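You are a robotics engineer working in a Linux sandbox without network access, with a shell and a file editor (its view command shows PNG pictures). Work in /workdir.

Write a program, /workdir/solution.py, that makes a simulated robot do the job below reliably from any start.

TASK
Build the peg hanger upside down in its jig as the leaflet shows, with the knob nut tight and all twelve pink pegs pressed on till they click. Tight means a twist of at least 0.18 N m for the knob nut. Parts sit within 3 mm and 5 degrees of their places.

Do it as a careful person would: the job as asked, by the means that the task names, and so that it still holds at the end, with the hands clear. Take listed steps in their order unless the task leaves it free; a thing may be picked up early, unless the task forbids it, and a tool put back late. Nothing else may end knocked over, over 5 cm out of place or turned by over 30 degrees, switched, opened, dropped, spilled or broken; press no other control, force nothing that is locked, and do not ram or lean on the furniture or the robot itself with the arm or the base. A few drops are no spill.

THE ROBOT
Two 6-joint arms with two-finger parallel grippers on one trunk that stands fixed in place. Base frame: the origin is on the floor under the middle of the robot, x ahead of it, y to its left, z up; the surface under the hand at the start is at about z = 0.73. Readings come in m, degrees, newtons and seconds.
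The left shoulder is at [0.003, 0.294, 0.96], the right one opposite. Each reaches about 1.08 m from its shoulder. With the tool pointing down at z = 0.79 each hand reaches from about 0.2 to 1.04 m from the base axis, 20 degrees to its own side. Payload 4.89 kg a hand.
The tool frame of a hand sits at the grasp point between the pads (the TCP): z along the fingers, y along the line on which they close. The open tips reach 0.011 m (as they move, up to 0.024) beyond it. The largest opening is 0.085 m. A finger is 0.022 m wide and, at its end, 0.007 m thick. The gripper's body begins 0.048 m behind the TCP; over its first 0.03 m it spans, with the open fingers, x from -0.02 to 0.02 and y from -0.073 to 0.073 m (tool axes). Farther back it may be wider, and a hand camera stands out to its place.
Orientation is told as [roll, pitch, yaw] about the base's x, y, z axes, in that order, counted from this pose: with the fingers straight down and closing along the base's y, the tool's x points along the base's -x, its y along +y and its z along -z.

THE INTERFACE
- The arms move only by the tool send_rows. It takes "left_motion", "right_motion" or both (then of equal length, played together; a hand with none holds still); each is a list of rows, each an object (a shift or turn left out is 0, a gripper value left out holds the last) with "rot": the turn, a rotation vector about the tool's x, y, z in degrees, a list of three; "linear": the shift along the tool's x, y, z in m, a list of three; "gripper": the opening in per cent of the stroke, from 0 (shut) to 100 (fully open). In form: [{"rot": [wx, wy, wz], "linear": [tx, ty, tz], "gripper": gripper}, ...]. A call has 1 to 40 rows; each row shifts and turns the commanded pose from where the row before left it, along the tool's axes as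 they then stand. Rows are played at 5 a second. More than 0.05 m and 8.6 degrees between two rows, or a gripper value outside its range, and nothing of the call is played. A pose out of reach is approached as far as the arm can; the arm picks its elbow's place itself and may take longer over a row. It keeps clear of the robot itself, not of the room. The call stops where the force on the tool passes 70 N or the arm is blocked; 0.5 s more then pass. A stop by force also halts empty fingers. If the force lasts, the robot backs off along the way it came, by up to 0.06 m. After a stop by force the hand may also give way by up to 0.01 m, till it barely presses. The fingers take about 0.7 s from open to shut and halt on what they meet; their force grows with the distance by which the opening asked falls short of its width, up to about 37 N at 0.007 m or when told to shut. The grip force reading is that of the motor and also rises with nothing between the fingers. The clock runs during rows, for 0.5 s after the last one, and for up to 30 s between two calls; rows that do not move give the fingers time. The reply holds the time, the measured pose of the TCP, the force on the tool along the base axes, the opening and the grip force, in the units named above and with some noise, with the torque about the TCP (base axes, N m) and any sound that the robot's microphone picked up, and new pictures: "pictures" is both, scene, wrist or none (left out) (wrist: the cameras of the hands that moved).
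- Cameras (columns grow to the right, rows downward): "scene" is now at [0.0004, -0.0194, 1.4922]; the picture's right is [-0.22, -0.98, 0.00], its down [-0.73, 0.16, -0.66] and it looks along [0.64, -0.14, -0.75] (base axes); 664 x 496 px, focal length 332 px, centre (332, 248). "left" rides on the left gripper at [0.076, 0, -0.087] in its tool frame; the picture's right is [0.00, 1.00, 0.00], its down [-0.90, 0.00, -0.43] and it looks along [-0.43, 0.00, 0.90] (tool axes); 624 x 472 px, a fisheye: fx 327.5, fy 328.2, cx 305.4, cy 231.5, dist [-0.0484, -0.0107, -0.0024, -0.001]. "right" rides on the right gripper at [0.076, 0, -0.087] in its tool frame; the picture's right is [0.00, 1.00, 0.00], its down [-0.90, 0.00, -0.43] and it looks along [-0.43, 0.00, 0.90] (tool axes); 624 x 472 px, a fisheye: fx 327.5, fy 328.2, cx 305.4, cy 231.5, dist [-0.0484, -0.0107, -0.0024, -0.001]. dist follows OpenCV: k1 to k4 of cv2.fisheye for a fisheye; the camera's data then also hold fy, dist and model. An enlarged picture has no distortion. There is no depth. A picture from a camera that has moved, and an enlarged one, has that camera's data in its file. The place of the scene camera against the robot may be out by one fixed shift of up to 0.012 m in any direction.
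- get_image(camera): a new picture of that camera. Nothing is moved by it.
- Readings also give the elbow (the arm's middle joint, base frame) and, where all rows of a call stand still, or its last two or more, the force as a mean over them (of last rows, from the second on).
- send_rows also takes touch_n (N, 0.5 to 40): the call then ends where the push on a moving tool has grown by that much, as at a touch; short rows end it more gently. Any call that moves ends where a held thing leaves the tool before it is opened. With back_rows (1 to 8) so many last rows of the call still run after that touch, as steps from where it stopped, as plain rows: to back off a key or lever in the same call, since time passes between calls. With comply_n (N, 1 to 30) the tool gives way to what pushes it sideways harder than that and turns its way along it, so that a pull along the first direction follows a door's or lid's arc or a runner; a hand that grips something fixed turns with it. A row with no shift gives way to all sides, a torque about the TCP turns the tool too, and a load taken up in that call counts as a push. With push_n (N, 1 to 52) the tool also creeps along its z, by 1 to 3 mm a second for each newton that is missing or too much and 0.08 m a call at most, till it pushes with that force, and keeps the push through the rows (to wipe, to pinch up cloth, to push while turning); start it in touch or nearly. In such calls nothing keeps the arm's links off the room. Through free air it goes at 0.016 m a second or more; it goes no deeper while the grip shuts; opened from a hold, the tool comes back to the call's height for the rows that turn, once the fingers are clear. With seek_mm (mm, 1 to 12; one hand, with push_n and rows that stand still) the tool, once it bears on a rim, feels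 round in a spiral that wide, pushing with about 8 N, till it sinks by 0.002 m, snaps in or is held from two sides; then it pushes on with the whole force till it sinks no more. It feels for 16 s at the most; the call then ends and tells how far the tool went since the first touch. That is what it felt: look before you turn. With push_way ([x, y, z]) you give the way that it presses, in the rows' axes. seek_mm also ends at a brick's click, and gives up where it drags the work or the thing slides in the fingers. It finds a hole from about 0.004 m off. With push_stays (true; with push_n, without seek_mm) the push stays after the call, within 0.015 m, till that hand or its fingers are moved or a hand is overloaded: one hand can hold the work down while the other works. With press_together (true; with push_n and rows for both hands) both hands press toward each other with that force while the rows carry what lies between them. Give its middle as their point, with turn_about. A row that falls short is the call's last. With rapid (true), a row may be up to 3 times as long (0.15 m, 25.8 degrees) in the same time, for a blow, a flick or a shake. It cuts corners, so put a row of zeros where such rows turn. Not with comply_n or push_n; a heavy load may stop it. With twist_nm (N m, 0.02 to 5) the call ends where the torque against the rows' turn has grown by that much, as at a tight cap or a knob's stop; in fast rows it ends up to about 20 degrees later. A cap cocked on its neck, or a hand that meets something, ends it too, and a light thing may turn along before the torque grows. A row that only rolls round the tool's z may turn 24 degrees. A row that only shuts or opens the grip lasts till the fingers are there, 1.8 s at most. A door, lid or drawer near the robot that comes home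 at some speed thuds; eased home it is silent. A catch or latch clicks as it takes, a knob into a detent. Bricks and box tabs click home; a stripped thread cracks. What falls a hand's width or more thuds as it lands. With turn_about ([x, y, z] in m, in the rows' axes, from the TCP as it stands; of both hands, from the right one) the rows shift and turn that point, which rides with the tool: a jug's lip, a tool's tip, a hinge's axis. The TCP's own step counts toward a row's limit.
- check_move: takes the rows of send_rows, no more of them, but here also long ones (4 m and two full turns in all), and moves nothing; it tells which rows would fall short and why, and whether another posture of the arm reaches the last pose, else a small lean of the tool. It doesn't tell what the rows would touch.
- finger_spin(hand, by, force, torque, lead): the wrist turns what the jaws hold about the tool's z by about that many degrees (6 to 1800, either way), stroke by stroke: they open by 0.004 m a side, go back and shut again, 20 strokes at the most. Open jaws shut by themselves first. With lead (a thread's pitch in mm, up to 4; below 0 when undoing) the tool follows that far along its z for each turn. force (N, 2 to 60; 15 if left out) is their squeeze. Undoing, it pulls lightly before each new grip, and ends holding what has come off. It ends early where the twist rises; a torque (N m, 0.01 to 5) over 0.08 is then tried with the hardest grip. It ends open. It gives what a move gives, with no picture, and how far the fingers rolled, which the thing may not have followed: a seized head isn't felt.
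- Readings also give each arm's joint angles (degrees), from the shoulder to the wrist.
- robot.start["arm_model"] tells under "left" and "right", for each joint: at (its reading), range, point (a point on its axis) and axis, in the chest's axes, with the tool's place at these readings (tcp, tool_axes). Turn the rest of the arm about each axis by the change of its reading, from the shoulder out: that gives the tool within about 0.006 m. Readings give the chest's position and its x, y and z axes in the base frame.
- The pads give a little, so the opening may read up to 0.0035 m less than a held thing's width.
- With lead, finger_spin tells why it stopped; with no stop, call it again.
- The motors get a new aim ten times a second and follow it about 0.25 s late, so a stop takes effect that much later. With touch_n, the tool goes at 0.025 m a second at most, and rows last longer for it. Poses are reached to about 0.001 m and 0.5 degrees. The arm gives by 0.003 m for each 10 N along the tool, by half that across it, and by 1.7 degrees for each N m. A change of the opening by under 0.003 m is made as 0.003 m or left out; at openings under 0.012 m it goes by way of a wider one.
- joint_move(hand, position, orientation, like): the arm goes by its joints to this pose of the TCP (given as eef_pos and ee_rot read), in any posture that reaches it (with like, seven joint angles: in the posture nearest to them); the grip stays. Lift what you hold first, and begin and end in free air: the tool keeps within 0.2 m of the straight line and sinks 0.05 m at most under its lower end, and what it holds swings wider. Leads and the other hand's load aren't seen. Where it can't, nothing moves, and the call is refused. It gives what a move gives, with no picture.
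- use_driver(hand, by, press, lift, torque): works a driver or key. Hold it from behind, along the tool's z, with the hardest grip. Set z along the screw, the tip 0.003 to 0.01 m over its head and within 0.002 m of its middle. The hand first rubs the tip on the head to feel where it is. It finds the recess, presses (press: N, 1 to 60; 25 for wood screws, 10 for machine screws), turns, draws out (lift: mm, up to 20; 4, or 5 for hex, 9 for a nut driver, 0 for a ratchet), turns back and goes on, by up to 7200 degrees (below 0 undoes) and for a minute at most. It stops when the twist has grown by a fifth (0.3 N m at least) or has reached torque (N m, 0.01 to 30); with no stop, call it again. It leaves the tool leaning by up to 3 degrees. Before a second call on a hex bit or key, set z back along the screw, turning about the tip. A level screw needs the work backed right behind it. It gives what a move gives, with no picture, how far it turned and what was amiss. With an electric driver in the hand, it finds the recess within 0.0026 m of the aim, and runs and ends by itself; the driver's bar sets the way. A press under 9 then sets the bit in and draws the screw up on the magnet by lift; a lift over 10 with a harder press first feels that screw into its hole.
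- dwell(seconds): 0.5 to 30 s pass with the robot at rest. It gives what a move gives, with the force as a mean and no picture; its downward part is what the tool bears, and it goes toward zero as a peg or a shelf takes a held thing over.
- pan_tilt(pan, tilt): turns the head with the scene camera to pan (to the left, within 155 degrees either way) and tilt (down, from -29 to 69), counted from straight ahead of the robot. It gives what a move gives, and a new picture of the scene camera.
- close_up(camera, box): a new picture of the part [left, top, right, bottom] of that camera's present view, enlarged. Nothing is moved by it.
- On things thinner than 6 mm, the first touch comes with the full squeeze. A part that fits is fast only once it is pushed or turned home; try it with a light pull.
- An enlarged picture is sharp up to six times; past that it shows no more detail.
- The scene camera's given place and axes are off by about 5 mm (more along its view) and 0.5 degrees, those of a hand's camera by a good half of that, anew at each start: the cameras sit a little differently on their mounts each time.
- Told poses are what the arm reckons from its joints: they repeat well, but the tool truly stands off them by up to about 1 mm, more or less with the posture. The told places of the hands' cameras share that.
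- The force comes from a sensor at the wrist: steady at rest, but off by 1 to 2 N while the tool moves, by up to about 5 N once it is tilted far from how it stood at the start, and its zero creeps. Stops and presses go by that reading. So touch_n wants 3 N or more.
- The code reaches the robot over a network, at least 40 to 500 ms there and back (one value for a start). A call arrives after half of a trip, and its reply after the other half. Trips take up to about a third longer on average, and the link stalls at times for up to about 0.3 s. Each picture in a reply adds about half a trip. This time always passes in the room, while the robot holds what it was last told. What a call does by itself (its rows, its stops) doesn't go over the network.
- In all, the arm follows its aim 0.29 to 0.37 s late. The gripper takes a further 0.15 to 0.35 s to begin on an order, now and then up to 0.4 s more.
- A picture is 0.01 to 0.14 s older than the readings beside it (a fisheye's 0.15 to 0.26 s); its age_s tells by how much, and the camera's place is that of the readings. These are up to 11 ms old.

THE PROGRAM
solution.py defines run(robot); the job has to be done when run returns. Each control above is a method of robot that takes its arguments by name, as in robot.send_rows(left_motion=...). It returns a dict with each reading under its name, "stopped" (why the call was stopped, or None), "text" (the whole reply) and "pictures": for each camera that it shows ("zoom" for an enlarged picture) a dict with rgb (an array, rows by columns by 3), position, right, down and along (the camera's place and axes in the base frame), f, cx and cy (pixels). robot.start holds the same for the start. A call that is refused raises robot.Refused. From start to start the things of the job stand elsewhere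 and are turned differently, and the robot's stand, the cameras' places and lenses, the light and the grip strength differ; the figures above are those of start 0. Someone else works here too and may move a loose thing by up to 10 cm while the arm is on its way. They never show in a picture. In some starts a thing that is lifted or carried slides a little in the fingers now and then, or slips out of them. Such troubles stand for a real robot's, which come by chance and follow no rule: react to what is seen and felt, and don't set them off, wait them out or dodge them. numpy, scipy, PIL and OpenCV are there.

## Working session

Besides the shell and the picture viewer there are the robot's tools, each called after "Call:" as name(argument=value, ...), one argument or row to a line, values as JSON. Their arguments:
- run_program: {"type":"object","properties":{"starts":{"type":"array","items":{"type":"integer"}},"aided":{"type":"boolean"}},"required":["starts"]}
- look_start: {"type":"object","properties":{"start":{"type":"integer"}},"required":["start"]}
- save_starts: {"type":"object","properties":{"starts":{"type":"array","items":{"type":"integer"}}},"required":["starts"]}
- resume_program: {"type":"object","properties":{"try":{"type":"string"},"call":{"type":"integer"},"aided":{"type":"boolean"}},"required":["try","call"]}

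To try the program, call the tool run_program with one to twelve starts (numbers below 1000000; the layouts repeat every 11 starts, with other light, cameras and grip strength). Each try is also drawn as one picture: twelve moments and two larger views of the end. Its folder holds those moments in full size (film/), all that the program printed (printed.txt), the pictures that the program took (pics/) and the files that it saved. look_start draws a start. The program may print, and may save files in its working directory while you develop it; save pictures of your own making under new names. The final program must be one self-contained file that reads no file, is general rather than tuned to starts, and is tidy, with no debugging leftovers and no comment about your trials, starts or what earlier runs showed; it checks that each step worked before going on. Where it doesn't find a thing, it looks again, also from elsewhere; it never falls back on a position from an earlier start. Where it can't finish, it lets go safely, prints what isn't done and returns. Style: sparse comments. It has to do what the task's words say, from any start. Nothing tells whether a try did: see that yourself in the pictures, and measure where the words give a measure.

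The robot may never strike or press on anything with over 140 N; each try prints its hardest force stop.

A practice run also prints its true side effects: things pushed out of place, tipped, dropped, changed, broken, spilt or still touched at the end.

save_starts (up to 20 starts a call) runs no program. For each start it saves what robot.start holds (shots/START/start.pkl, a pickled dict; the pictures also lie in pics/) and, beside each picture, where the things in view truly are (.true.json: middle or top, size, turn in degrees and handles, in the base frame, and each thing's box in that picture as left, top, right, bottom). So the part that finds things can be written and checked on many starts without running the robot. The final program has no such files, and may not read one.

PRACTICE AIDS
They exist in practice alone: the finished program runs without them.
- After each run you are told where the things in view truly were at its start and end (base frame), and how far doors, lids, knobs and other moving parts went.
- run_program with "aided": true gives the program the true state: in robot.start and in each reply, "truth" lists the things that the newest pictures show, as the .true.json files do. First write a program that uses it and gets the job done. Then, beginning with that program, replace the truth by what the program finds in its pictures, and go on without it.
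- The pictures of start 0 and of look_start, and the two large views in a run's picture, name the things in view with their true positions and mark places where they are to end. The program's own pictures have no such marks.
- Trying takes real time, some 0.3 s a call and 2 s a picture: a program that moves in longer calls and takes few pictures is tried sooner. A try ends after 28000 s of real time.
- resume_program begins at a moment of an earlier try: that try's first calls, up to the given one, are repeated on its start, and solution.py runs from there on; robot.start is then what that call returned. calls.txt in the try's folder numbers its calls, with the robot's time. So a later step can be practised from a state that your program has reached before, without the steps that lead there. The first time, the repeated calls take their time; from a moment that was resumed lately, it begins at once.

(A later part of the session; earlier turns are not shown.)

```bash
            self.rack = [Thing(Shape(Solid(board)), self.frame), *(Thing(STUD, shift(foot)) for foot in feet)]
        self.spots = [np.array([*part.centre[:2], top]) for part in self.loose if part.shape is not PEG]


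EOF
cat > f_job.py <<'EOF'
# The job

LEANS = (0, 10, -10, 20, -20, 30, -30, 38, -38, 46, -46, 54, -54, 62, -62)
NUT_TWIST, THREAD_PITCH, NUT_TRAVEL = 0.34, 1.25, 7.5 * MM


class Grasp:
    def __init__(self, hand, part, pose, width, cost):
        self.hand, self.part, self.pose, self.width, self.cost = hand, part, pose, width, cost
        self.held = inv(pose) @ part.pose
        self.opening = self.exit = self.seat = self.target = None


def lean_of(pose):
    return 180 - tilt(pose)


def turned_ways(kind, pose):
    return [pose @ turn(Z, yaw) for yaw in range(0, 360, kind.period if kind.period > 60 else 30)]


class Job(Bench):
    def grasps(self, hand, part):
        kind = part.shape
        floor = apply(part.pose, kind.corners)[:, 2].min() + kind.ledge
        for (point, way, width, cost), side in product(kind.holds, (0, 180)):
            closing = part.pose[:3, :3] @ heading(way + side)
            if abs(closing[2]) > 0.6:
                continue
            level = tool_pose(apply(part.pose, point), bearing(closing) - 90, swing(closing * (1, 1, 0), closing))
            pads = np.vstack([solid.corners for solid in gripper(width).solids[:2]])
            for lean in LEANS:
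                pose = level @ turn(Y, lean) @ shift(0, 0, kind.depth - tip_reach(width))
                pose = raised(pose, max(0, floor - apply(pose, pads)[:, 2].min()))
                _, roll, _, able = hand.posture(pose)
                if able:
                    hole_unseen = kind is ARM and side
                    yield Grasp(hand, part, pose, width, cost + lean_of(pose) + 8 * bool(hole_unseen)
                                + 0.01 * abs(roll) + 40 * (hand is not self.hands_for(part.centre)[0]))

    def find_exit(self, grasp):
        """Finds an opening and a clear way in and out for the grasp: straight up, or first out to one side."""
        part, others = grasp.part, self.things(grasp.part)
        asides = [distance * unit(way * (1, 1, 0)) for distance in (0.025, 0.06, 0.1)
                  for way in (self.from_hub(part.centre), -grasp.pose[:3, 2])]
        for gap in (9 * MM, 4 * MM):
            opening = grasp.width + 2 * gap
            fingers = gripper(opening).skin

            def free(start, end):
                poses = grasp.hand.path(start, end, 0.012)
                return (self.clear(grasp.hand, poses, fingers, others, 3 * MM)
                        and self.clear(grasp.hand, poses, fingers, [part], MM)
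                        and self.clear(grasp.hand, poses, apply(grasp.held, part.shape.skin), others, 0))

            if not self.clear(grasp.hand, [raised(grasp.pose, 3 * MM)], fingers, others + [part], 3 * MM):
                continue
            for aside, rise in product([0 * Z] + asides, (0.022, 0.009)):
                corners = [grasp.pose, raised(grasp.pose, rise), shift(aside) @ raised(grasp.pose, rise)]
                corners.append(raised(corners[-1], 0.12))
                if all(free(a, b) for a, b in zip(corners, corners[1:])):
                    grasp.opening, grasp.exit = opening, corners[1:3]
                    return True
        return False

    def placing(self, hand, held, width, targets, most_lean, but=None):
        """The cheapest of the targets (cost, pose, seat) that the hand can set the held part into."""
        options, roll = [], hand.posture(hand.aim)[1]
        for cost, pose, seat in targets:
            tool = pose @ inv(held)
            if lean_of(tool) <= most_lean:
                options.append((cost + lean_of(tool) + 0.03 * abs(hand.posture(tool)[1] - roll), tool, pose, seat))
        for _, tool, pose, seat in sorted(options, key=lambda option: option[0]):
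            way = [raised(tool, height * MM) for height in (3, 20, 40, 70)]
            if self.clear(hand, way, gripper(width + 12 * MM).skin, self.things(but), 3 * MM):
                return pose, seat
        return None

    def seat_targets(self, seats, place):
        """Far seats come first, so that later parts are not carried across filled ones."""
        return [(-60 * norm(seat.target[:3, 3] - place), pose, seat)
                for seat in seats for pose in turned_ways(seat.shape, seat.target)]

    def spot_targets(self, kind, rests, place, but=None):
        """Ways to put the part down on a free stretch of the bench, where it is easier to take."""
        others = [thing for thing in self.things(but) if thing.shape is not TOP]
        targets = []
        for spot, rest, yaw in product(self.spots, rests, range(0, 360, 30)):
            pose = laid(kind, rest, spot, yaw)
            points = apply(pose, kind.skin)
            if (norm(spot - place) > 0.04 and norm(self.from_hub(spot)) > JIG_RADIUS + 0.085
                    and not collides(points, others, 22 * MM)):
                targets.append((100 * norm(spot - place), pose, None))
        return targets

    def plan(self, parts, seats):
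        """The best grasp that takes a part to a seat; failing that, one that puts it down in a better way."""
        kind = seats[0].shape
        grasps = [grasp for part in parts for hand in self.hands for grasp in self.grasps(hand, part)]
        grasps.sort(key=lambda grasp: grasp.cost + 30 * norm(self.from_hub(grasp.part.centre))
                    - 100 * (grasp.part.centre[2] > self.hub.centre[2]))
        exits = lru_cache(None)(self.find_exit)

        def to_seat(part):
            return self.seat_targets(seats, part.centre)

        def set_upright(part):
            return self.spot_targets(kind, [np.eye(4)], part.centre, part)

        def move_aside(part):
            rest = min(kind.rests, key=lambda rest: angle_between(rest[2, :3], part.pose[2, :3]))
            return self.spot_targets(kind, [rest], part.centre, part)

        for targets, most_lean in ((to_seat, 50 if kind is PEG else 32), (set_upright, 64), (to_seat, 56),
                                   (move_aside, 64)):
            targets = lru_cache(None)(targets)
            for grasp in grasps:
                if self.reaches(grasp.hand, grasp.pose):
                    found = self.placing(grasp.hand, grasp.held, grasp.width, targets(grasp.part), most_lean, grasp.part)
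                    if found and exits(grasp):
                        grasp.target, grasp.seat = found
                        return grasp
        raise Setback(f'no way was found to take the {kind.name}')

    def study(self, hand, part):
        """Looks closely, from several sides, at a part that may lie in any way."""
        kind, outward, views = part.shape, bearing(self.from_hub(part.centre)), []
        for angle in (-75, 0, 75):
            if self.aim_camera(hand, part.centre + 0.1 * heading(outward + angle) + 0.19 * Z, part.centre):
                views.append(hand.zoom(part.skin, 15 * MM))
        place = np.array([*part.centre[:2], part.skin[:, 2].min()])
        length = np.linalg.svd((part.skin - part.centre)[:, :2], full_matrices=False)[2][0]
        score, part.pose = self.likeliest(kind, [part.pose] + ways_to_lie(kind, place, bearing(length)), views,
                                          10 * MM, part)
        return score

    def glance(self, hand, part):
        """Checks from where the hand is that the part is still there, and sharpens its pose."""
        kind, view, screens = part.shape, hand.zoom(part.skin), self.screens(part)
        if view.shows(part.skin, screens).mean() < 0.3:
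            return SURE
        standing = tilt(part.pose) < 1
        guesses = [part.pose @ turn(Z, yaw) for yaw in {0, standing * kind.period / 2}]
        score, part.pose = best_fit(kind, guesses, [view], FLAT, 7 * MM, screens)
        return score

    def approach(self, seats):
        """Brings a hand over the next part, and returns the grasp once a fresh picture bears it out."""
        kind = seats[0].shape
        if not any(part.shape is kind for part in self.loose):
            self.search(kind)
        grasp = self.plan([part for part in self.loose if part.shape is kind], seats)
        part, self.last_place = grasp.part, grasp.part.centre
        score = SURE
        if tilt(part.pose) > 1 or norm(grasp.exit[0] - grasp.exit[1]).any():
            score = self.study(grasp.hand, part)
            grasp = self.plan([part], seats)
        for _ in range(3):
            if score >= SURE:
                self.travel(grasp.hand, raised(grasp.exit[1], 0.04), grasp.opening)
                score = self.glance(grasp.hand, part)
            if score < SURE:
                self.loose.remove(part)
                raise Setback(f'the {kind.name} is not where it was')
            former, grasp = grasp, self.plan([part], seats)
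            change = inv(former.exit[1]) @ grasp.exit[1]
            if grasp.hand is former.hand and norm(change[:3, 3]) < 0.01 and norm(rotvec(change)) < 20:
                return grasp
        self.travel(grasp.hand, raised(grasp.exit[1], 0.04), grasp.opening)
        return grasp

    def take(self, grasp):
        hand, kind = grasp.hand, grasp.part.shape
        hand.move(raised(grasp.exit[1], 0.03), opening=grasp.opening)
        hand.move(*grasp.exit[::-1], grasp.pose, step=0.01, touch_n=6)
        self.loose.remove(grasp.part)
        if norm((hand.pose - grasp.pose)[:3, 3]) < 4 * MM:
            hand.grip(0)
        if abs(hand.width - grasp.width) > 3 * MM:
            hand.grip(grasp.opening)
            hand.move(*grasp.exit, step=0.01)
            raise Setback(f'the {kind.name} was not gripped')
        # The pads centre the part and square it up.
        held = inv(hand.pose) @ grasp.part.pose
        held = turn(swing(held[:3, :3] @ grasp.held[1, :3], Y)) @ held
        held[1, 3] = grasp.held[1, 3]
        hand.load, hand.load_width = Thing(kind, held), hand.width
        hand.move(*grasp.exit, step=0.012)

    def inspect_load(self, hand, view):
        """Measures how the part sits in the fingers now; it may have slid."""
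        kind, expected = hand.load.shape, hand.pose @ hand.load.pose
        frame = turn(Z, bearing(hand.pose[:, 1]) - 90)
        guesses = [raised(expected, -drop * MM) for drop in (0, 2.5, 6)]
        score, pose = best_fit(kind, guesses, [view], (1.2, 0.4, 3, 0.3, 2, 0.5), 0, (), frame)
        if score < 0.7:
            guesses = [shift(frame[:3, 0] * along * MM - drop * MM * Z) @ hand.pose @ turn(Y, pitch) @ hand.load.pose
                       for along, drop, pitch in product((0, -6, 6), (0, 6, 14), (0, -12, 12))]
            wider = best_fit(kind, guesses, [view], (5, 0.5, 5, 0.5, 8, 10 if kind is NUT else 1), 5 * MM, (), frame)
            if wider[0] > score + 0.08:
                score, pose = wider
        if score < 0.7 * SURE:
            raise Setback(f'the {kind.name} was not recognised in the fingers')
        hand.load.pose = inv(hand.pose) @ pose

    def line_up(self, hand, seat, target):
        """Holds the part just over its seat, and returns the tool's pose with the part seated."""
        kind, turned = seat.shape, inv(seat.target) @ target
        self.travel(hand, raised(target @ inv(hand.load.pose), kind.entry + 0.016))
        self.last_place = seat.centre
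        near = seat.base.skin[norm(seat.base.skin - seat.centre) < 0.06]
        view = hand.zoom(np.vstack([apply(hand.pose, hand.load.skin), near]))
        self.inspect_load(hand, view)
        if kind is PEG:
            screens = self.screens(seat.base) + [Thing(kind, hand.pose @ hand.load.pose)]
            seat.base.pose = fit(ARM, seat.base.pose, [view], (0.6, 0.6, 0.1, 0.01, 0.01, 0.5), 0, screens)
        goal = seat.target @ turned @ inv(hand.load.pose)
        if not self.clear(hand, [raised(goal, 3 * MM)], gripper(hand.width).skin, self.things(), 0):
            raise Setback(f'the {kind.name} has slid too far in the fingers')
        return goal

    def insert(self, hand, seat, target):
        kind, turned = seat.shape, inv(seat.target) @ target
        for attempt in range(3):
            goal = self.line_up(hand, seat, seat.target @ turned)

            def gap():
                return hand.pose[2, 3] - goal[2, 3]

            hand.move(raised(goal, kind.entry + 0.008), step=0.004)
            hand.move(raised(goal, -4 * MM), step=0.002, touch_n=5)
            if kind is PEG:
                if gap() < kind.entry + 6 * MM and self.snap_on(hand, 28 + 10 * attempt):
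                    return
            else:
                if gap() > 3 * MM:
                    hand.press(8, 10, seek_mm=3)
                if gap() < max(3 * MM, 0.45 * kind.entry):
                    return
            hand.move(raised(hand.aim, kind.entry + 0.01), step=0.005)
        raise Setback(f'the {kind.name} did not go on')

    def snap_on(self, hand, force):
        hand.press(force, 12)
        if not hand.heard_snap():
            hand.press(48, 12, seek_mm=3)
        return hand.heard_snap()

    def release(self, hand):
        kind = hand.load.shape
        top = apply(hand.pose, hand.load.skin)[:, 2].max()
        hand.grip(hand.width + 12 * MM)
        hand.settle()
        hand.move(raised(hand.aim, max(top + 0.02 - hand.body.skin[:, 2].min(), 0.05)), step=0.02, rest=2)
        return kind

    def seated(self, seat, views):
        """Whether the views show the part in its seat; notes its pose."""
        kind, screens = seat.shape, self.screens(seat)
        score, pose = best_fit(kind, [seat.target], views, (2, 2, 2, 1.5, 1.5, 40 if kind is NUT else 3),
                               4 * MM, screens)
        off = inv(seat.target) @ pose
        angle = norm(rotvec(off)) if kind.period > 60 else tilt(off)
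        if score < 0.8 * SURE or norm(apply(off, kind.centre) - kind.centre) > 2.8 * MM or angle > 4.5:
            return False
        seat.pose = fit(kind, seat.target @ turn(Z, bearing(off[:, 0])), views, (1, 1, 0.1, 0.01, 0.01, 1), 0, screens)
        return True

    def verify(self, hand, seat):
        views = [hand.zoom(apply(seat.target, seat.shape.skin))]
        for angle in (60, -60):
            if self.seated(seat, views):
                return True
            eye = seat.centre + 0.1 * heading(bearing(self.from_hub(seat.centre)) + angle) + 0.19 * Z
            if self.aim_camera(hand, eye, seat.centre):
                views.append(hand.zoom(apply(seat.target, seat.shape.skin)))
        return self.seated(seat, views)

    def set_down(self, hand, target):
        kind = hand.load.shape
        self.travel(hand, raised(target @ inv(hand.load.pose), 0.018))
        self.last_place = target[:3, 3]
        with suppress(Setback):
            self.inspect_load(hand, hand.zoom(apply(hand.pose, hand.load.skin)))
        goal = target @ inv(hand.load.pose)
        hand.move(raised(goal, 0.01), raised(goal, -0.015), step=0.003, touch_n=4)
        self.loose.append(Thing(kind, target))
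        self.release(hand)

    def put_aside(self, hand):
        """Sets down whatever the hand holds, on a free stretch of the bench."""
        kind, place = hand.load.shape, hand.pose[:3, 3]
        targets = self.spot_targets(kind, [np.eye(4), *kind.rests], place)
        found = self.placing(hand, hand.load.pose, hand.width, targets, 64)
        if not found:
            raise Stuck(f'there is no room to put the {kind.name} down')
        self.set_down(hand, found[0])

    def fit_part(self, seats):
        grasp = self.approach(seats)
        hand, seat = grasp.hand, grasp.seat
        self.take(grasp)
        if seat is None:
            return self.set_down(hand, grasp.target)
        self.insert(hand, seat, grasp.target)
        seat.filled = True
        self.release(hand)
        if not self.verify(hand, seat):
            seat.filled = False
            raise Setback(f'the {seat.shape.name} does not sit in its place')

    def recover(self, kind):
        hand = self.busy or self.right
        if hand.load:
            self.put_aside(hand)
        for place in (hand.pose[:3, 3], self.last_place):
            self.survey(np.array([*place[:2], self.frame[2, 3]]))
            if self.missing(kind) <= 0:
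                return

    def fill(self, seats):
        troubled = False
        for _ in range(2 * len(seats) + 10):
            try:
                if troubled:
                    troubled = False
                    self.recover(seats[0].shape)
                self.fit_part([seat for seat in seats if not seat.filled])
            except Setback as setback:
                print(f'Trying again: {setback}.')
                troubled = True
            if all(seat.filled for seat in seats):
                return
        raise Stuck(f'too many tries with the {seats[0].shape.name} failed')

    def tighten(self, seat):
        hand = self.busy
        start = tool_pose(apply(seat.target, (3.5 * MM + tip_reach(0.033)) * Z))
        seat.offset = raised(seat.offset, -NUT_TRAVEL)
        self.travel(hand, raised(start, 0.03), 0.05)
        turned = 0
        for _ in range(8):
            sunk = min(turned / 360 * THREAD_PITCH * MM, NUT_TRAVEL - MM)
            hand.move(raised(start, -sunk), step=0.01, opening=0.05)
            hand.reply = self.robot.finger_spin(hand=hand.name, by=1440, lead=THREAD_PITCH, torque=NUT_TWIST)
            hand.settle()
            turned += abs(float(hand.reply['fingers rolled']))
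            if 'torque asked for' in hand.reply['text']:
                hand.move(raised(hand.aim, 0.05), rest=2)
                if self.verify(hand, seat):
                    return
        raise Stuck('the knob nut did not come tight')

    def prepare(self):
        self.find_jig()
        self.park(self.left)
        for hand in (self.right, self.left):
            hub = self.calibrate(hand)
            if hand is self.right:
                self.lay_out(hub)
                self.end = min(bench_end(View(hand.lens), self.frame), self.end + 0.02)
                self.lay_out(hub)
                arms = [Seat(ARM, self.hub, turn(Z, angle) @ shift(0.085, 0, 0)) for angle in range(0, 360, 60)]
                self.seats = [*arms, Seat(COVER, self.hub, shift(0, 0, 0.012)),
                              Seat(NUT, self.hub, shift(0, 0, 0.029 + NUT_TRAVEL)),
                              *(Seat(PEG, arm, shift(x, 0, 0.012)) for x in (0.003, 0.053) for arm in arms)]
            else:
                hand.offset = (self.hub.pose - hub)[:3, 3]
                hand.aim = shift(hand.offset) @ hand.aim
            self.last_place = apply(self.frame, (0.02, 0.27 * hand.side, 0))
            self.survey(self.last_place)
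        self.take_stock()

    def build(self):
        self.prepare()
        self.fill(self.seats[:6])
        self.fill(self.seats[6:7])
        self.fill(self.seats[7:8])
        self.tighten(self.seats[7])
        self.fill(self.seats[8:14])
        self.fill(self.seats[14:])
        self.park(self.busy)


def run(robot):
    job = Job(robot)
    try:
        job.build()
    except (Stuck, Setback) as trouble:
        print(f'Not finished: {trouble}.')
EOF
sed -i 's/^from functools import/from contextlib import suppress\nfrom functools import/' a_math.py
cd ../dev; cat > t6.py <<'EOF'
from lib import *
ims=[]
H=upright([.52,-.14,.81],30);B=shift(.52,-.14,.73)
for n in ('jig_side','hub_side','rack_side','jig_scene'):
    p=pickle.load(open(f'../runs/003_start0/{n}.pkl','rb'))
    if 'rgb' not in p: p['rgb']=np.array(Image.open(f'../runs/003_start0/{n}.png'))
    v=View(p);ims.append(draw(v,[(DISC,H),(LEGS,B),(FITTINGS,H)]+[(GUIDES,H@turn(Z,a)) for a in range(0,360,60)]))
sheet(ims,2,1.2)
print(len(gripper(.03).skin),[len(k.skin) for k in (ARM,COVER,NUT,PEG)])
EOF
python3 t6.py
```

```text
1611 [91, 203, 152, 100]
```

View /workdir/v/m.png

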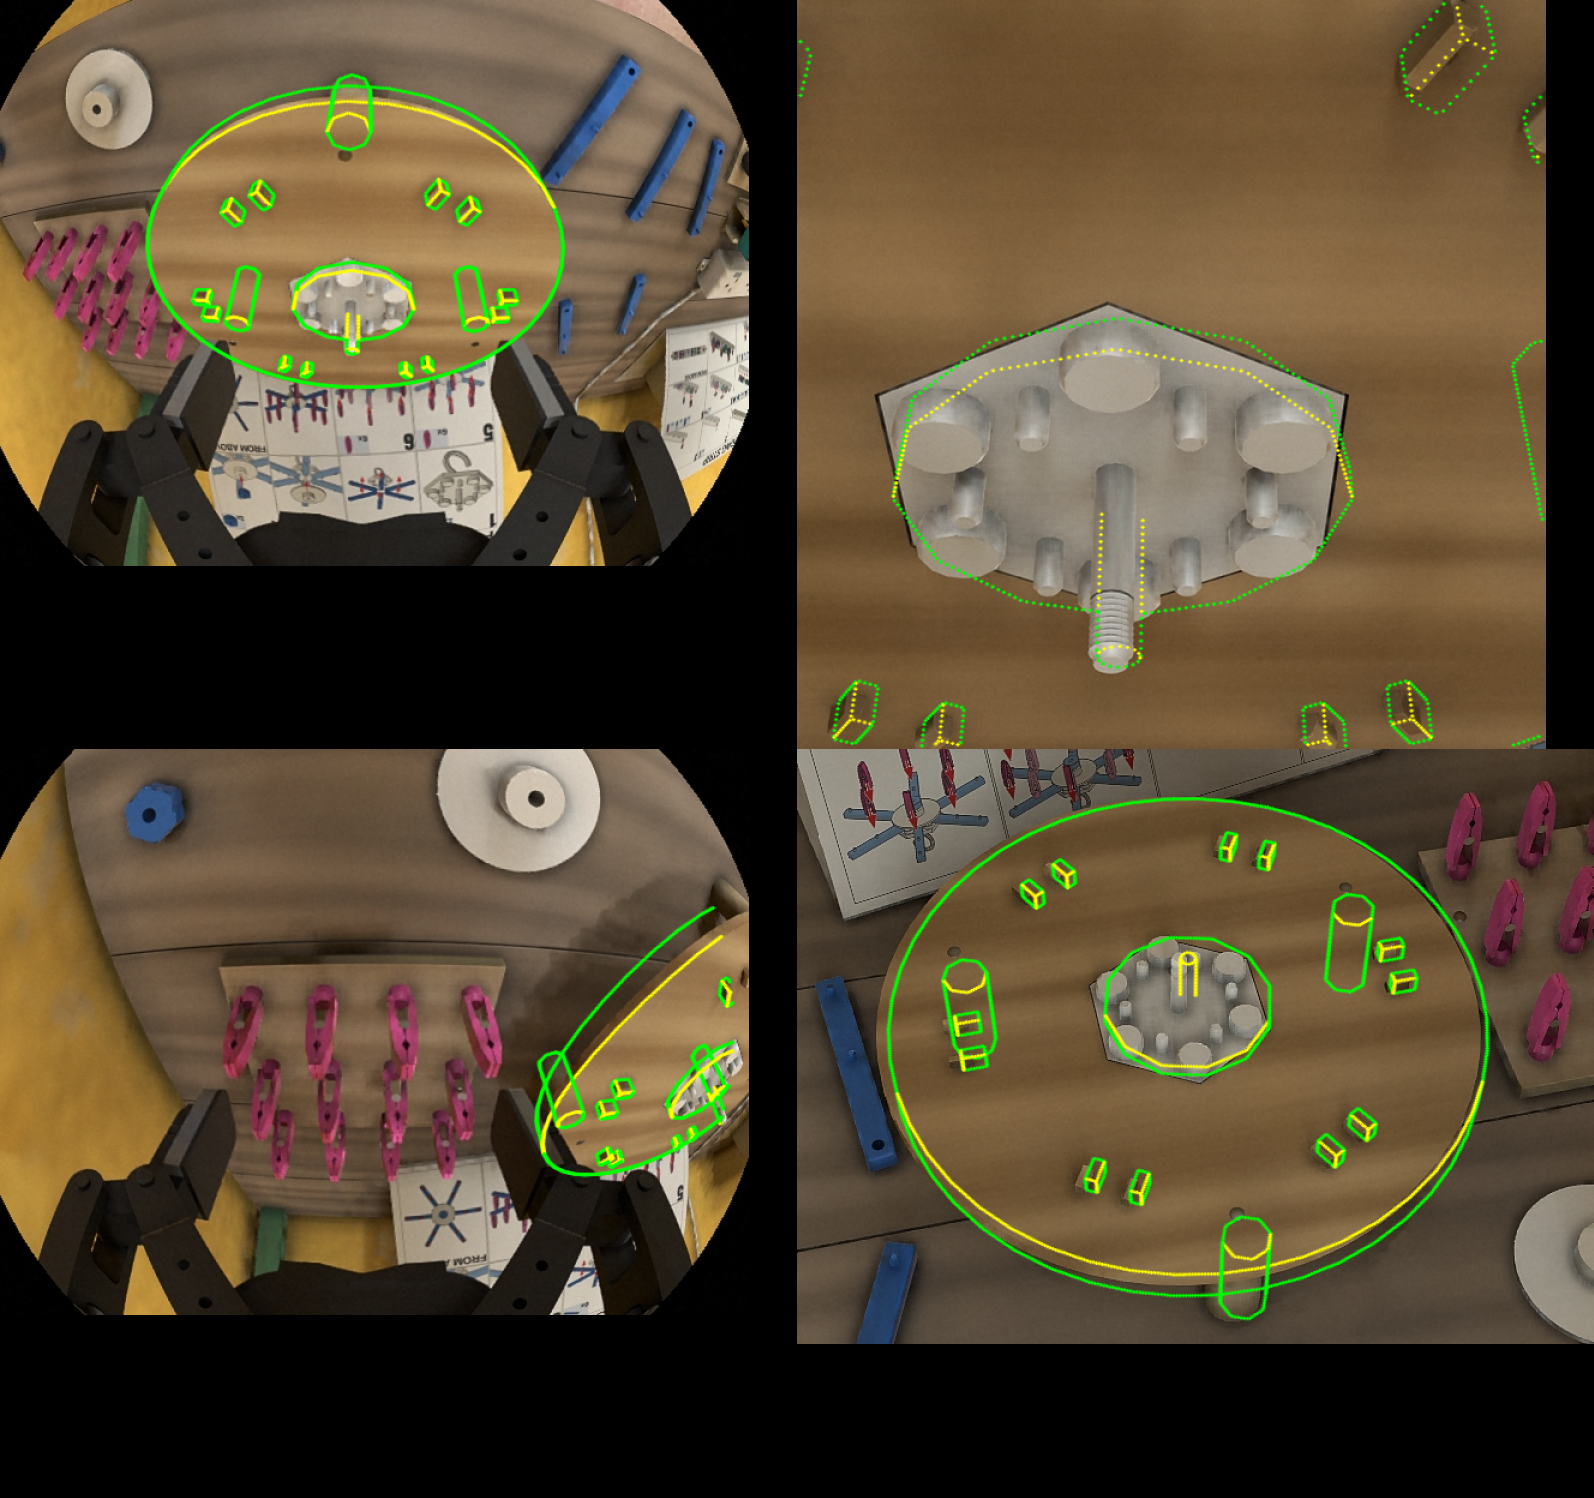

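```bash
cd /workdir && wc -l src/*.py dev/*.py && cat src/a_math.py src/b_shapes.py
```

```text
   101 src/a_math.py
   201 src/b_shapes.py
   232 src/c_vision.py
   121 src/d_hand.py
   233 src/e_bench.py
   390 src/f_job.py
    80 dev/base.py
    53 dev/cal1.py
    28 dev/cal2.py
   203 dev/core.py
    37 dev/e1.py
    16 dev/e10.py
    19 dev/e2.py
    19 dev/e3.py
    31 dev/e4.py
    13 dev/e5.py
    24 dev/e6.py
    36 dev/e7.py
    30 dev/e8.py
    29 dev/e9.py
    30 dev/geo.py
    33 dev/kin.py
    24 dev/lib.py
    26 dev/log.py
    13 dev/mont.py
    19 dev/ortho.py
     8 dev/t.py
     8 dev/t1.py
    22 dev/t2.py
    16 dev/t3.py
    21 dev/t4.py
    15 dev/t5.py
     9 dev/t6.py
  2140 total
"""Builds the peg hanger in its jig: six arms, the cover, the knob nut, the inner pegs, the outer pegs."""
from contextlib import suppress
from functools import cached_property, lru_cache
from itertools import product

import cv2
import numpy as np
from scipy import ndimage
from scipy.optimize import least_squares
from scipy.spatial import ConvexHull
from scipy.spatial.transform import Rotation

MM = 0.001
X, Y, Z = np.eye(3)
DOWN = np.diag([-1.0, 1.0, -1.0, 1.0])


class Setback(Exception):
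    """A step did not work; it may be tried again."""


class Stuck(Exception):
    """The job cannot be finished."""


# Poses are 4 x 4 matrices, lengths metres, angles degrees.

def shift(x, y=None, z=None):
    T = np.eye(4)
    T[:3, 3] = x if y is None else (x, y, z)
    return T


def turn(axis, degrees=1.0):
    T = np.eye(4)
    T[:3, :3] = cv2.Rodrigues(np.radians(np.asarray(axis, float) * degrees))[0]
    return T


def raised(T, height):
    return shift(0, 0, height) @ T


def inv(T):
    return np.linalg.inv(T)


def apply(T, points):
    return np.asarray(points, float) @ T[:3, :3].T + T[:3, 3]


def norm(v):
    return np.linalg.norm(v, axis=-1)


def unit(v):
    return v / np.maximum(norm(v), 1e-12)[..., None]


def rotvec(T):
    return Rotation.from_matrix(T[:3, :3]).as_rotvec(degrees=True)


def wrap(angle, period=360.0):
    return (angle + period / 2) % period - period / 2


def bearing(v):
    return np.degrees(np.arctan2(v[1], v[0]))


def heading(angle):
    return turn(Z, angle)[:3, 0]


def angle_between(a, b):
    return np.degrees(np.arccos(np.clip(unit(a) @ unit(b), -1, 1)))


def swing(a, b):
    """The rotation vector of the least turn from direction a to direction b."""
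    return unit(np.cross(a, b)) * angle_between(a, b)


def tilt(T):
    return angle_between(T[:3, 2], Z)


def upright(place, yaw=0.0):
    return shift(place) @ turn(Z, yaw)


def tool_pose(place, yaw=0.0, lean=(0, 0, 0)):
    return shift(place) @ turn(lean) @ turn(Z, yaw) @ DOWN


def lean_and_yaw(T):
    lean = swing(-Z, T[:3, 2])
    return lean, bearing(-(turn(-lean) @ T)[:, 0])


# Shapes are given in millimetres.

class Solid:
    """The convex hull of some points."""

    def __init__(self, points):
        self.hull = ConvexHull(np.asarray(points, float) * MM)
        self.corners = self.hull.points[self.hull.vertices]
        self.planes = np.unique(self.hull.equations.round(7), axis=0)
        self.low, self.high = self.corners.min(0), self.corners.max(0)

    def heights(self, points):
        return points @ self.planes[:, :3].T + self.planes[:, 3]

    def touches(self, points, margin):
        near = points[((points > self.low - margin) & (points < self.high + margin)).all(1)]
        return bool((self.heights(near) < margin).all(1).any())

    def hides(self, points, eye, margin, start=0.0):
        here, there = self.heights(points) - margin, self.heights(eye) - margin
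        crossing = here / (here - there + 1e-15)
        enter = np.where(there < here, crossing, start).max(1, initial=start)
        return (enter < np.where(there >= here, crossing, 1).min(1, initial=1)) & (there > 0).any()

    def skin(self, spacing):
        points = [self.corners]
        for a, b, c in self.hull.points[self.hull.simplices]:
            count = int(1.5 * max(norm(a - b), norm(b - c), norm(c - a)) / spacing) + 1
            i, j = np.triu_indices(count + 1)
            points.append(a + (np.outer(j - i, b - a) + np.outer(i, c - a)) / count)
        points = np.vstack(points)
        return points[np.unique(np.round(points / spacing), axis=0, return_index=True)[1]]

    def edges(self):
        """Samples of the edges: point, direction and the normals of the two faces."""
        normals = self.hull.equations[:, :3]
        for i, neighbours in enumerate(self.hull.neighbors):
            for j in neighbours[(neighbours > i) & (normals[neighbours] @ normals[i] < 0.9999)]:
                a, b = self.hull.points[np.intersect1d(self.hull.simplices[i], self.hull.simplices[j])]
                count = max(1, round(norm(b - a) / (1.5 * MM)))
                for s in (np.arange(count) + 0.5) / count:
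                    yield a + s * (b - a), unit(b - a), normals[i], normals[j]


def lathe(*profile, x=0, y=0, sides=24):
    return Solid([heading(360 * k / sides) * radius + (x, y, z) for radius, z in profile for k in range(sides)])


def loft(*profile):
    return Solid([corner for x, y, z in profile for corner in product((-x, x), (-y, y), [z])])


def box(xs, ys, zs):
    return Solid(list(product(xs, ys, zs)))


def rim(radius, x, z, normal):
    return [((heading(a) * radius + (x, 0, z)) * MM, heading(a + 90), normal, normal) for a in range(0, 360, 12)]


class Shape:
    def __init__(self, *solids, rims=(), colour=None):
        self.solids, self.rims, self.colour = solids, rims, colour
        self.corners = np.vstack([solid.corners for solid in solids])
        self.centre = (self.corners.min(0) + self.corners.max(0)) / 2
        self.radius = norm(self.corners - self.centre).max()

    @cached_property
    def skin(self):
        return np.vstack([solid.skin(np.clip(norm(solid.high - solid.low) / 9, 5 * MM, 10 * MM))
                          for solid in self.solids])

    @cached_property
    def edges(self):
        return np.array([edge for solid in self.solids for edge in solid.edges()] + list(self.rims)).swapaxes(0, 1)

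    def seen_edges(self, eye):
        """Points of the edges seen from the eye, their outward normals, and which lie on the outline."""
        points, along, first, second = self.edges
        facing = [((eye - points) * normal).sum(1) > 0 for normal in (first, second)]
        flatness = (first * second).sum(1)
        outline = facing[0] != facing[1]
        seen = np.flatnonzero(outline | (facing[0] & ((flatness < 0.6) | (flatness == 1))))
        for solid in self.solids:
            seen = seen[~solid.hides(points[seen], eye, -0.05 * MM)]
            outline[seen] &= ~solid.hides(points[seen], eye, -0.05 * MM, start=-1)
        normals = unit(np.cross(along[seen], eye - points[seen]))
        normals *= np.where((normals * (first + second)[seen]).sum(1) < 0, -1, 1)[:, None]
        return points[seen], normals, outline[seen]


class Kind(Shape):
    """A kind of part. Its origin is the middle of its underside.

    holds: grip points (x, z), each with the bearing of the closing line, the width and a cost
    depth: how far the finger tips reach past a grip point
    rests: turns that lay it on its other sides
    period: the turn about z after which it looks the same
    entry: how far it slides onto its pin
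    ledge: the height that the finger tips stay above
    """

    def __init__(self, name, *solids, holds, depth, rests, period, entry, ledge=1.3, **looks):
        super().__init__(*solids, **looks)
        self.name, self.period = name, period
        self.depth, self.entry, self.ledge = depth * MM, entry * MM, ledge * MM
        self.holds = [(np.array([x, 0, z]) * MM, way, width * MM, cost) for x, z, way, width, cost in holds]
        self.rests = [turn(rest) for rest in rests]


ARM = Kind('arm', loft((63.8, 6.8, 0), (65, 8, 1.2), (65, 8, 10.8), (63.8, 6.8, 12)),
           *(lathe((2.5, 12), (2.5, 16.5), (1.5, 18), x=x, sides=12) for x in (3, 53)),
           rims=rim(3.4, -57, 12, Z) + rim(3.4, -57, 0, -Z), colour='blue',
           holds=[(x, 5, 90, 16, abs(x) / 2) for x in (0, -18, 18, -36, 36, -54, 54)],
           depth=4, rests=[90 * X, -90 * X, 180 * X], period=360, entry=11)
COVER = Kind('cover', lathe((46, 0), (46, 3.5), sides=72), lathe((16, 3.5), (16, 17), sides=36),
             rims=rim(4.5, 0, 17, Z) + rim(4.5, 0, 0, -Z), colour='white',
             holds=[(0, 10, way, 31, 0) for way in range(0, 180, 15)],
             depth=5, rests=[180 * X], period=0, entry=29, ledge=5.5)
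NUT = Kind('knob nut', lathe((16.8, 4), (16.8, 16), sides=6), lathe((12, 0), (12, 4)),
           rims=rim(4.2, 0, 16, Z) + rim(4.2, 0, 0, -Z), colour='blue',
           holds=[(0, 7, way, 33.5, 0) for way in range(0, 180, 15)],
           depth=5, rests=[90 * X, 180 * X], period=60, entry=4.5)
PEG = Kind('peg', loft((8, 6, 9.5), (8, 6, 28), (7.6, 6, 36), (6.3, 6, 48), (5, 6, 55), (2.9, 6, 62)),
           lathe((7, 0), (7, 7), (4.5, 11)), colour='pink',
           rims=rim(2.8, 0, 0, -Z) + [(np.array([0, y, 62]) * MM, Y, Z, Z) for y in range(-4, 5)],
           holds=[(0, 36, 90, 12, 0), (0, 48, 90, 12, 10), (0, 24, 0, 16, 25), (0, 34, 0, 16, 30)],
           depth=18, rests=[90 * X, 90 * Y], period=180, entry=6)
HUB = Shape(Solid([heading(a) * 48.5 + z * Z for a in range(30, 360, 60) for z in (0, -0.05)]), colour='white')

JIG_HEIGHT, JIG_RADIUS, WORK_REACH = 0.08, 0.156, 0.43
DISC = Shape(lathe((156, -20), (156, 0), sides=48))
FITTINGS = Shape(lathe((44, 0), (44, 7), (31, 11), sides=12), lathe((4, 0), (4, 41), sides=8))
GUIDES = Shape(box((108, 120), (8.5, 14), (0, 10)), box((108, 120), (-14, -8.5), (0, 10)))
LEGS = Shape(*(lathe((12, 0), (12, 60), x=x, y=y, sides=8) for x, y, _ in (128 * heading(a) for a in (60, 180, 300))))
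STUD = Shape(lathe((2.5, 0), (2.5, 6), sides=8))
TOP = Shape(box((-300, 700), (-1500, 1500), (-100, 0)))
WALL = Shape(box((-1000, 700), (-200, 0), (-100, 1500)))
KEEP_OUT = Shape(Solid([(x, y, z) for x, z in ((165, 0), (280, 280), (500, 280), (500, 0)) for y in (-270, 180)]),
                 Solid([(x, y, z) for y, z in ((410, 0), (480, 110), (900, 110), (900, 0)) for x in (-300, 500)]))


def tip_reach(opening):
    return np.sqrt(0.0575 ** 2 - (opening / 2 - 0.0055) ** 2) - 0.033


def gripper(opening):
    return gripper_shape(round(opening / MM))


@lru_cache(None)
def gripper_shape(millimetres):
    half, tip = millimetres / 2, tip_reach(millimetres * MM) / MM
    pad = [(x, y, z) for x, z in ((8.5, 0), (11, -2.5), (11, -37.5)) for y in (0, 7.5)]
    back = [(7.5, 7, -5), (7.5, 13, -6), (14, 31, -49), (14, 27, -56), (14, 2, -50), (11, 1, -38)]
    links = [(20, half + 3, tip - 42), (20, half + 13, tip - 42), (14, half + 31, tip - 50),
             (14, 63 + half / 5, -62 - half / 2), (20, 38, -90), (20, 8, -78)]
    finger = [np.add(pad, (0, half, tip)), np.add(back, (0, half, tip)), np.array(links)]
    return Shape(*(Solid(np.vstack([piece * (1, side, 1), piece * (-1, side, 1)]))
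                   for piece in finger for side in (1, -1)),
                 loft((16, 14, -48), (21, 42, -80), (21, 42, -100)), lathe((39, -87), (42, -200), sides=12),
                 Solid([(x, y, z) for x, z in ((60, -94), (90, -80), (104, -108), (30, -145), (30, -115))
                        for y in (-22, 22)]),
                 box((-57, -28), (-21, 21), (-125, -73)))


class Thing:
    def __init__(self, shape, pose):
        self.shape, self.pose = shape, pose

    @property
    def centre(self):
        return apply(self.pose, self.shape.centre)

    @property
    def skin(self):
        return apply(self.pose, self.shape.skin)

    def local(self, points):
        return (points - self.pose[:3, 3]) @ self.pose[:3, :3]

    def touches(self, points, margin):
        local = self.local(points)
        return any(solid.touches(local, margin) for solid in self.shape.solids)


def collides(points, things, margin):
    low, high = points.min(0), points.max(0)
    return any(norm(np.clip(thing.centre, low, high) - thing.centre) < thing.shape.radius + margin
               and thing.touches(points, margin) for thing in things)


def hidden(points, eye, things, margin=0.7 * MM):
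    result, rays = np.zeros(len(points), bool), unit(points - eye)
    for thing in things:
        near = norm(np.cross(rays, thing.centre - eye)) < thing.shape.radius + margin
        for solid in thing.shape.solids if near.any() else ():
            result[near] |= solid.hides(thing.local(points[near]), thing.local(eye), margin, start=0.015)
    return result
```

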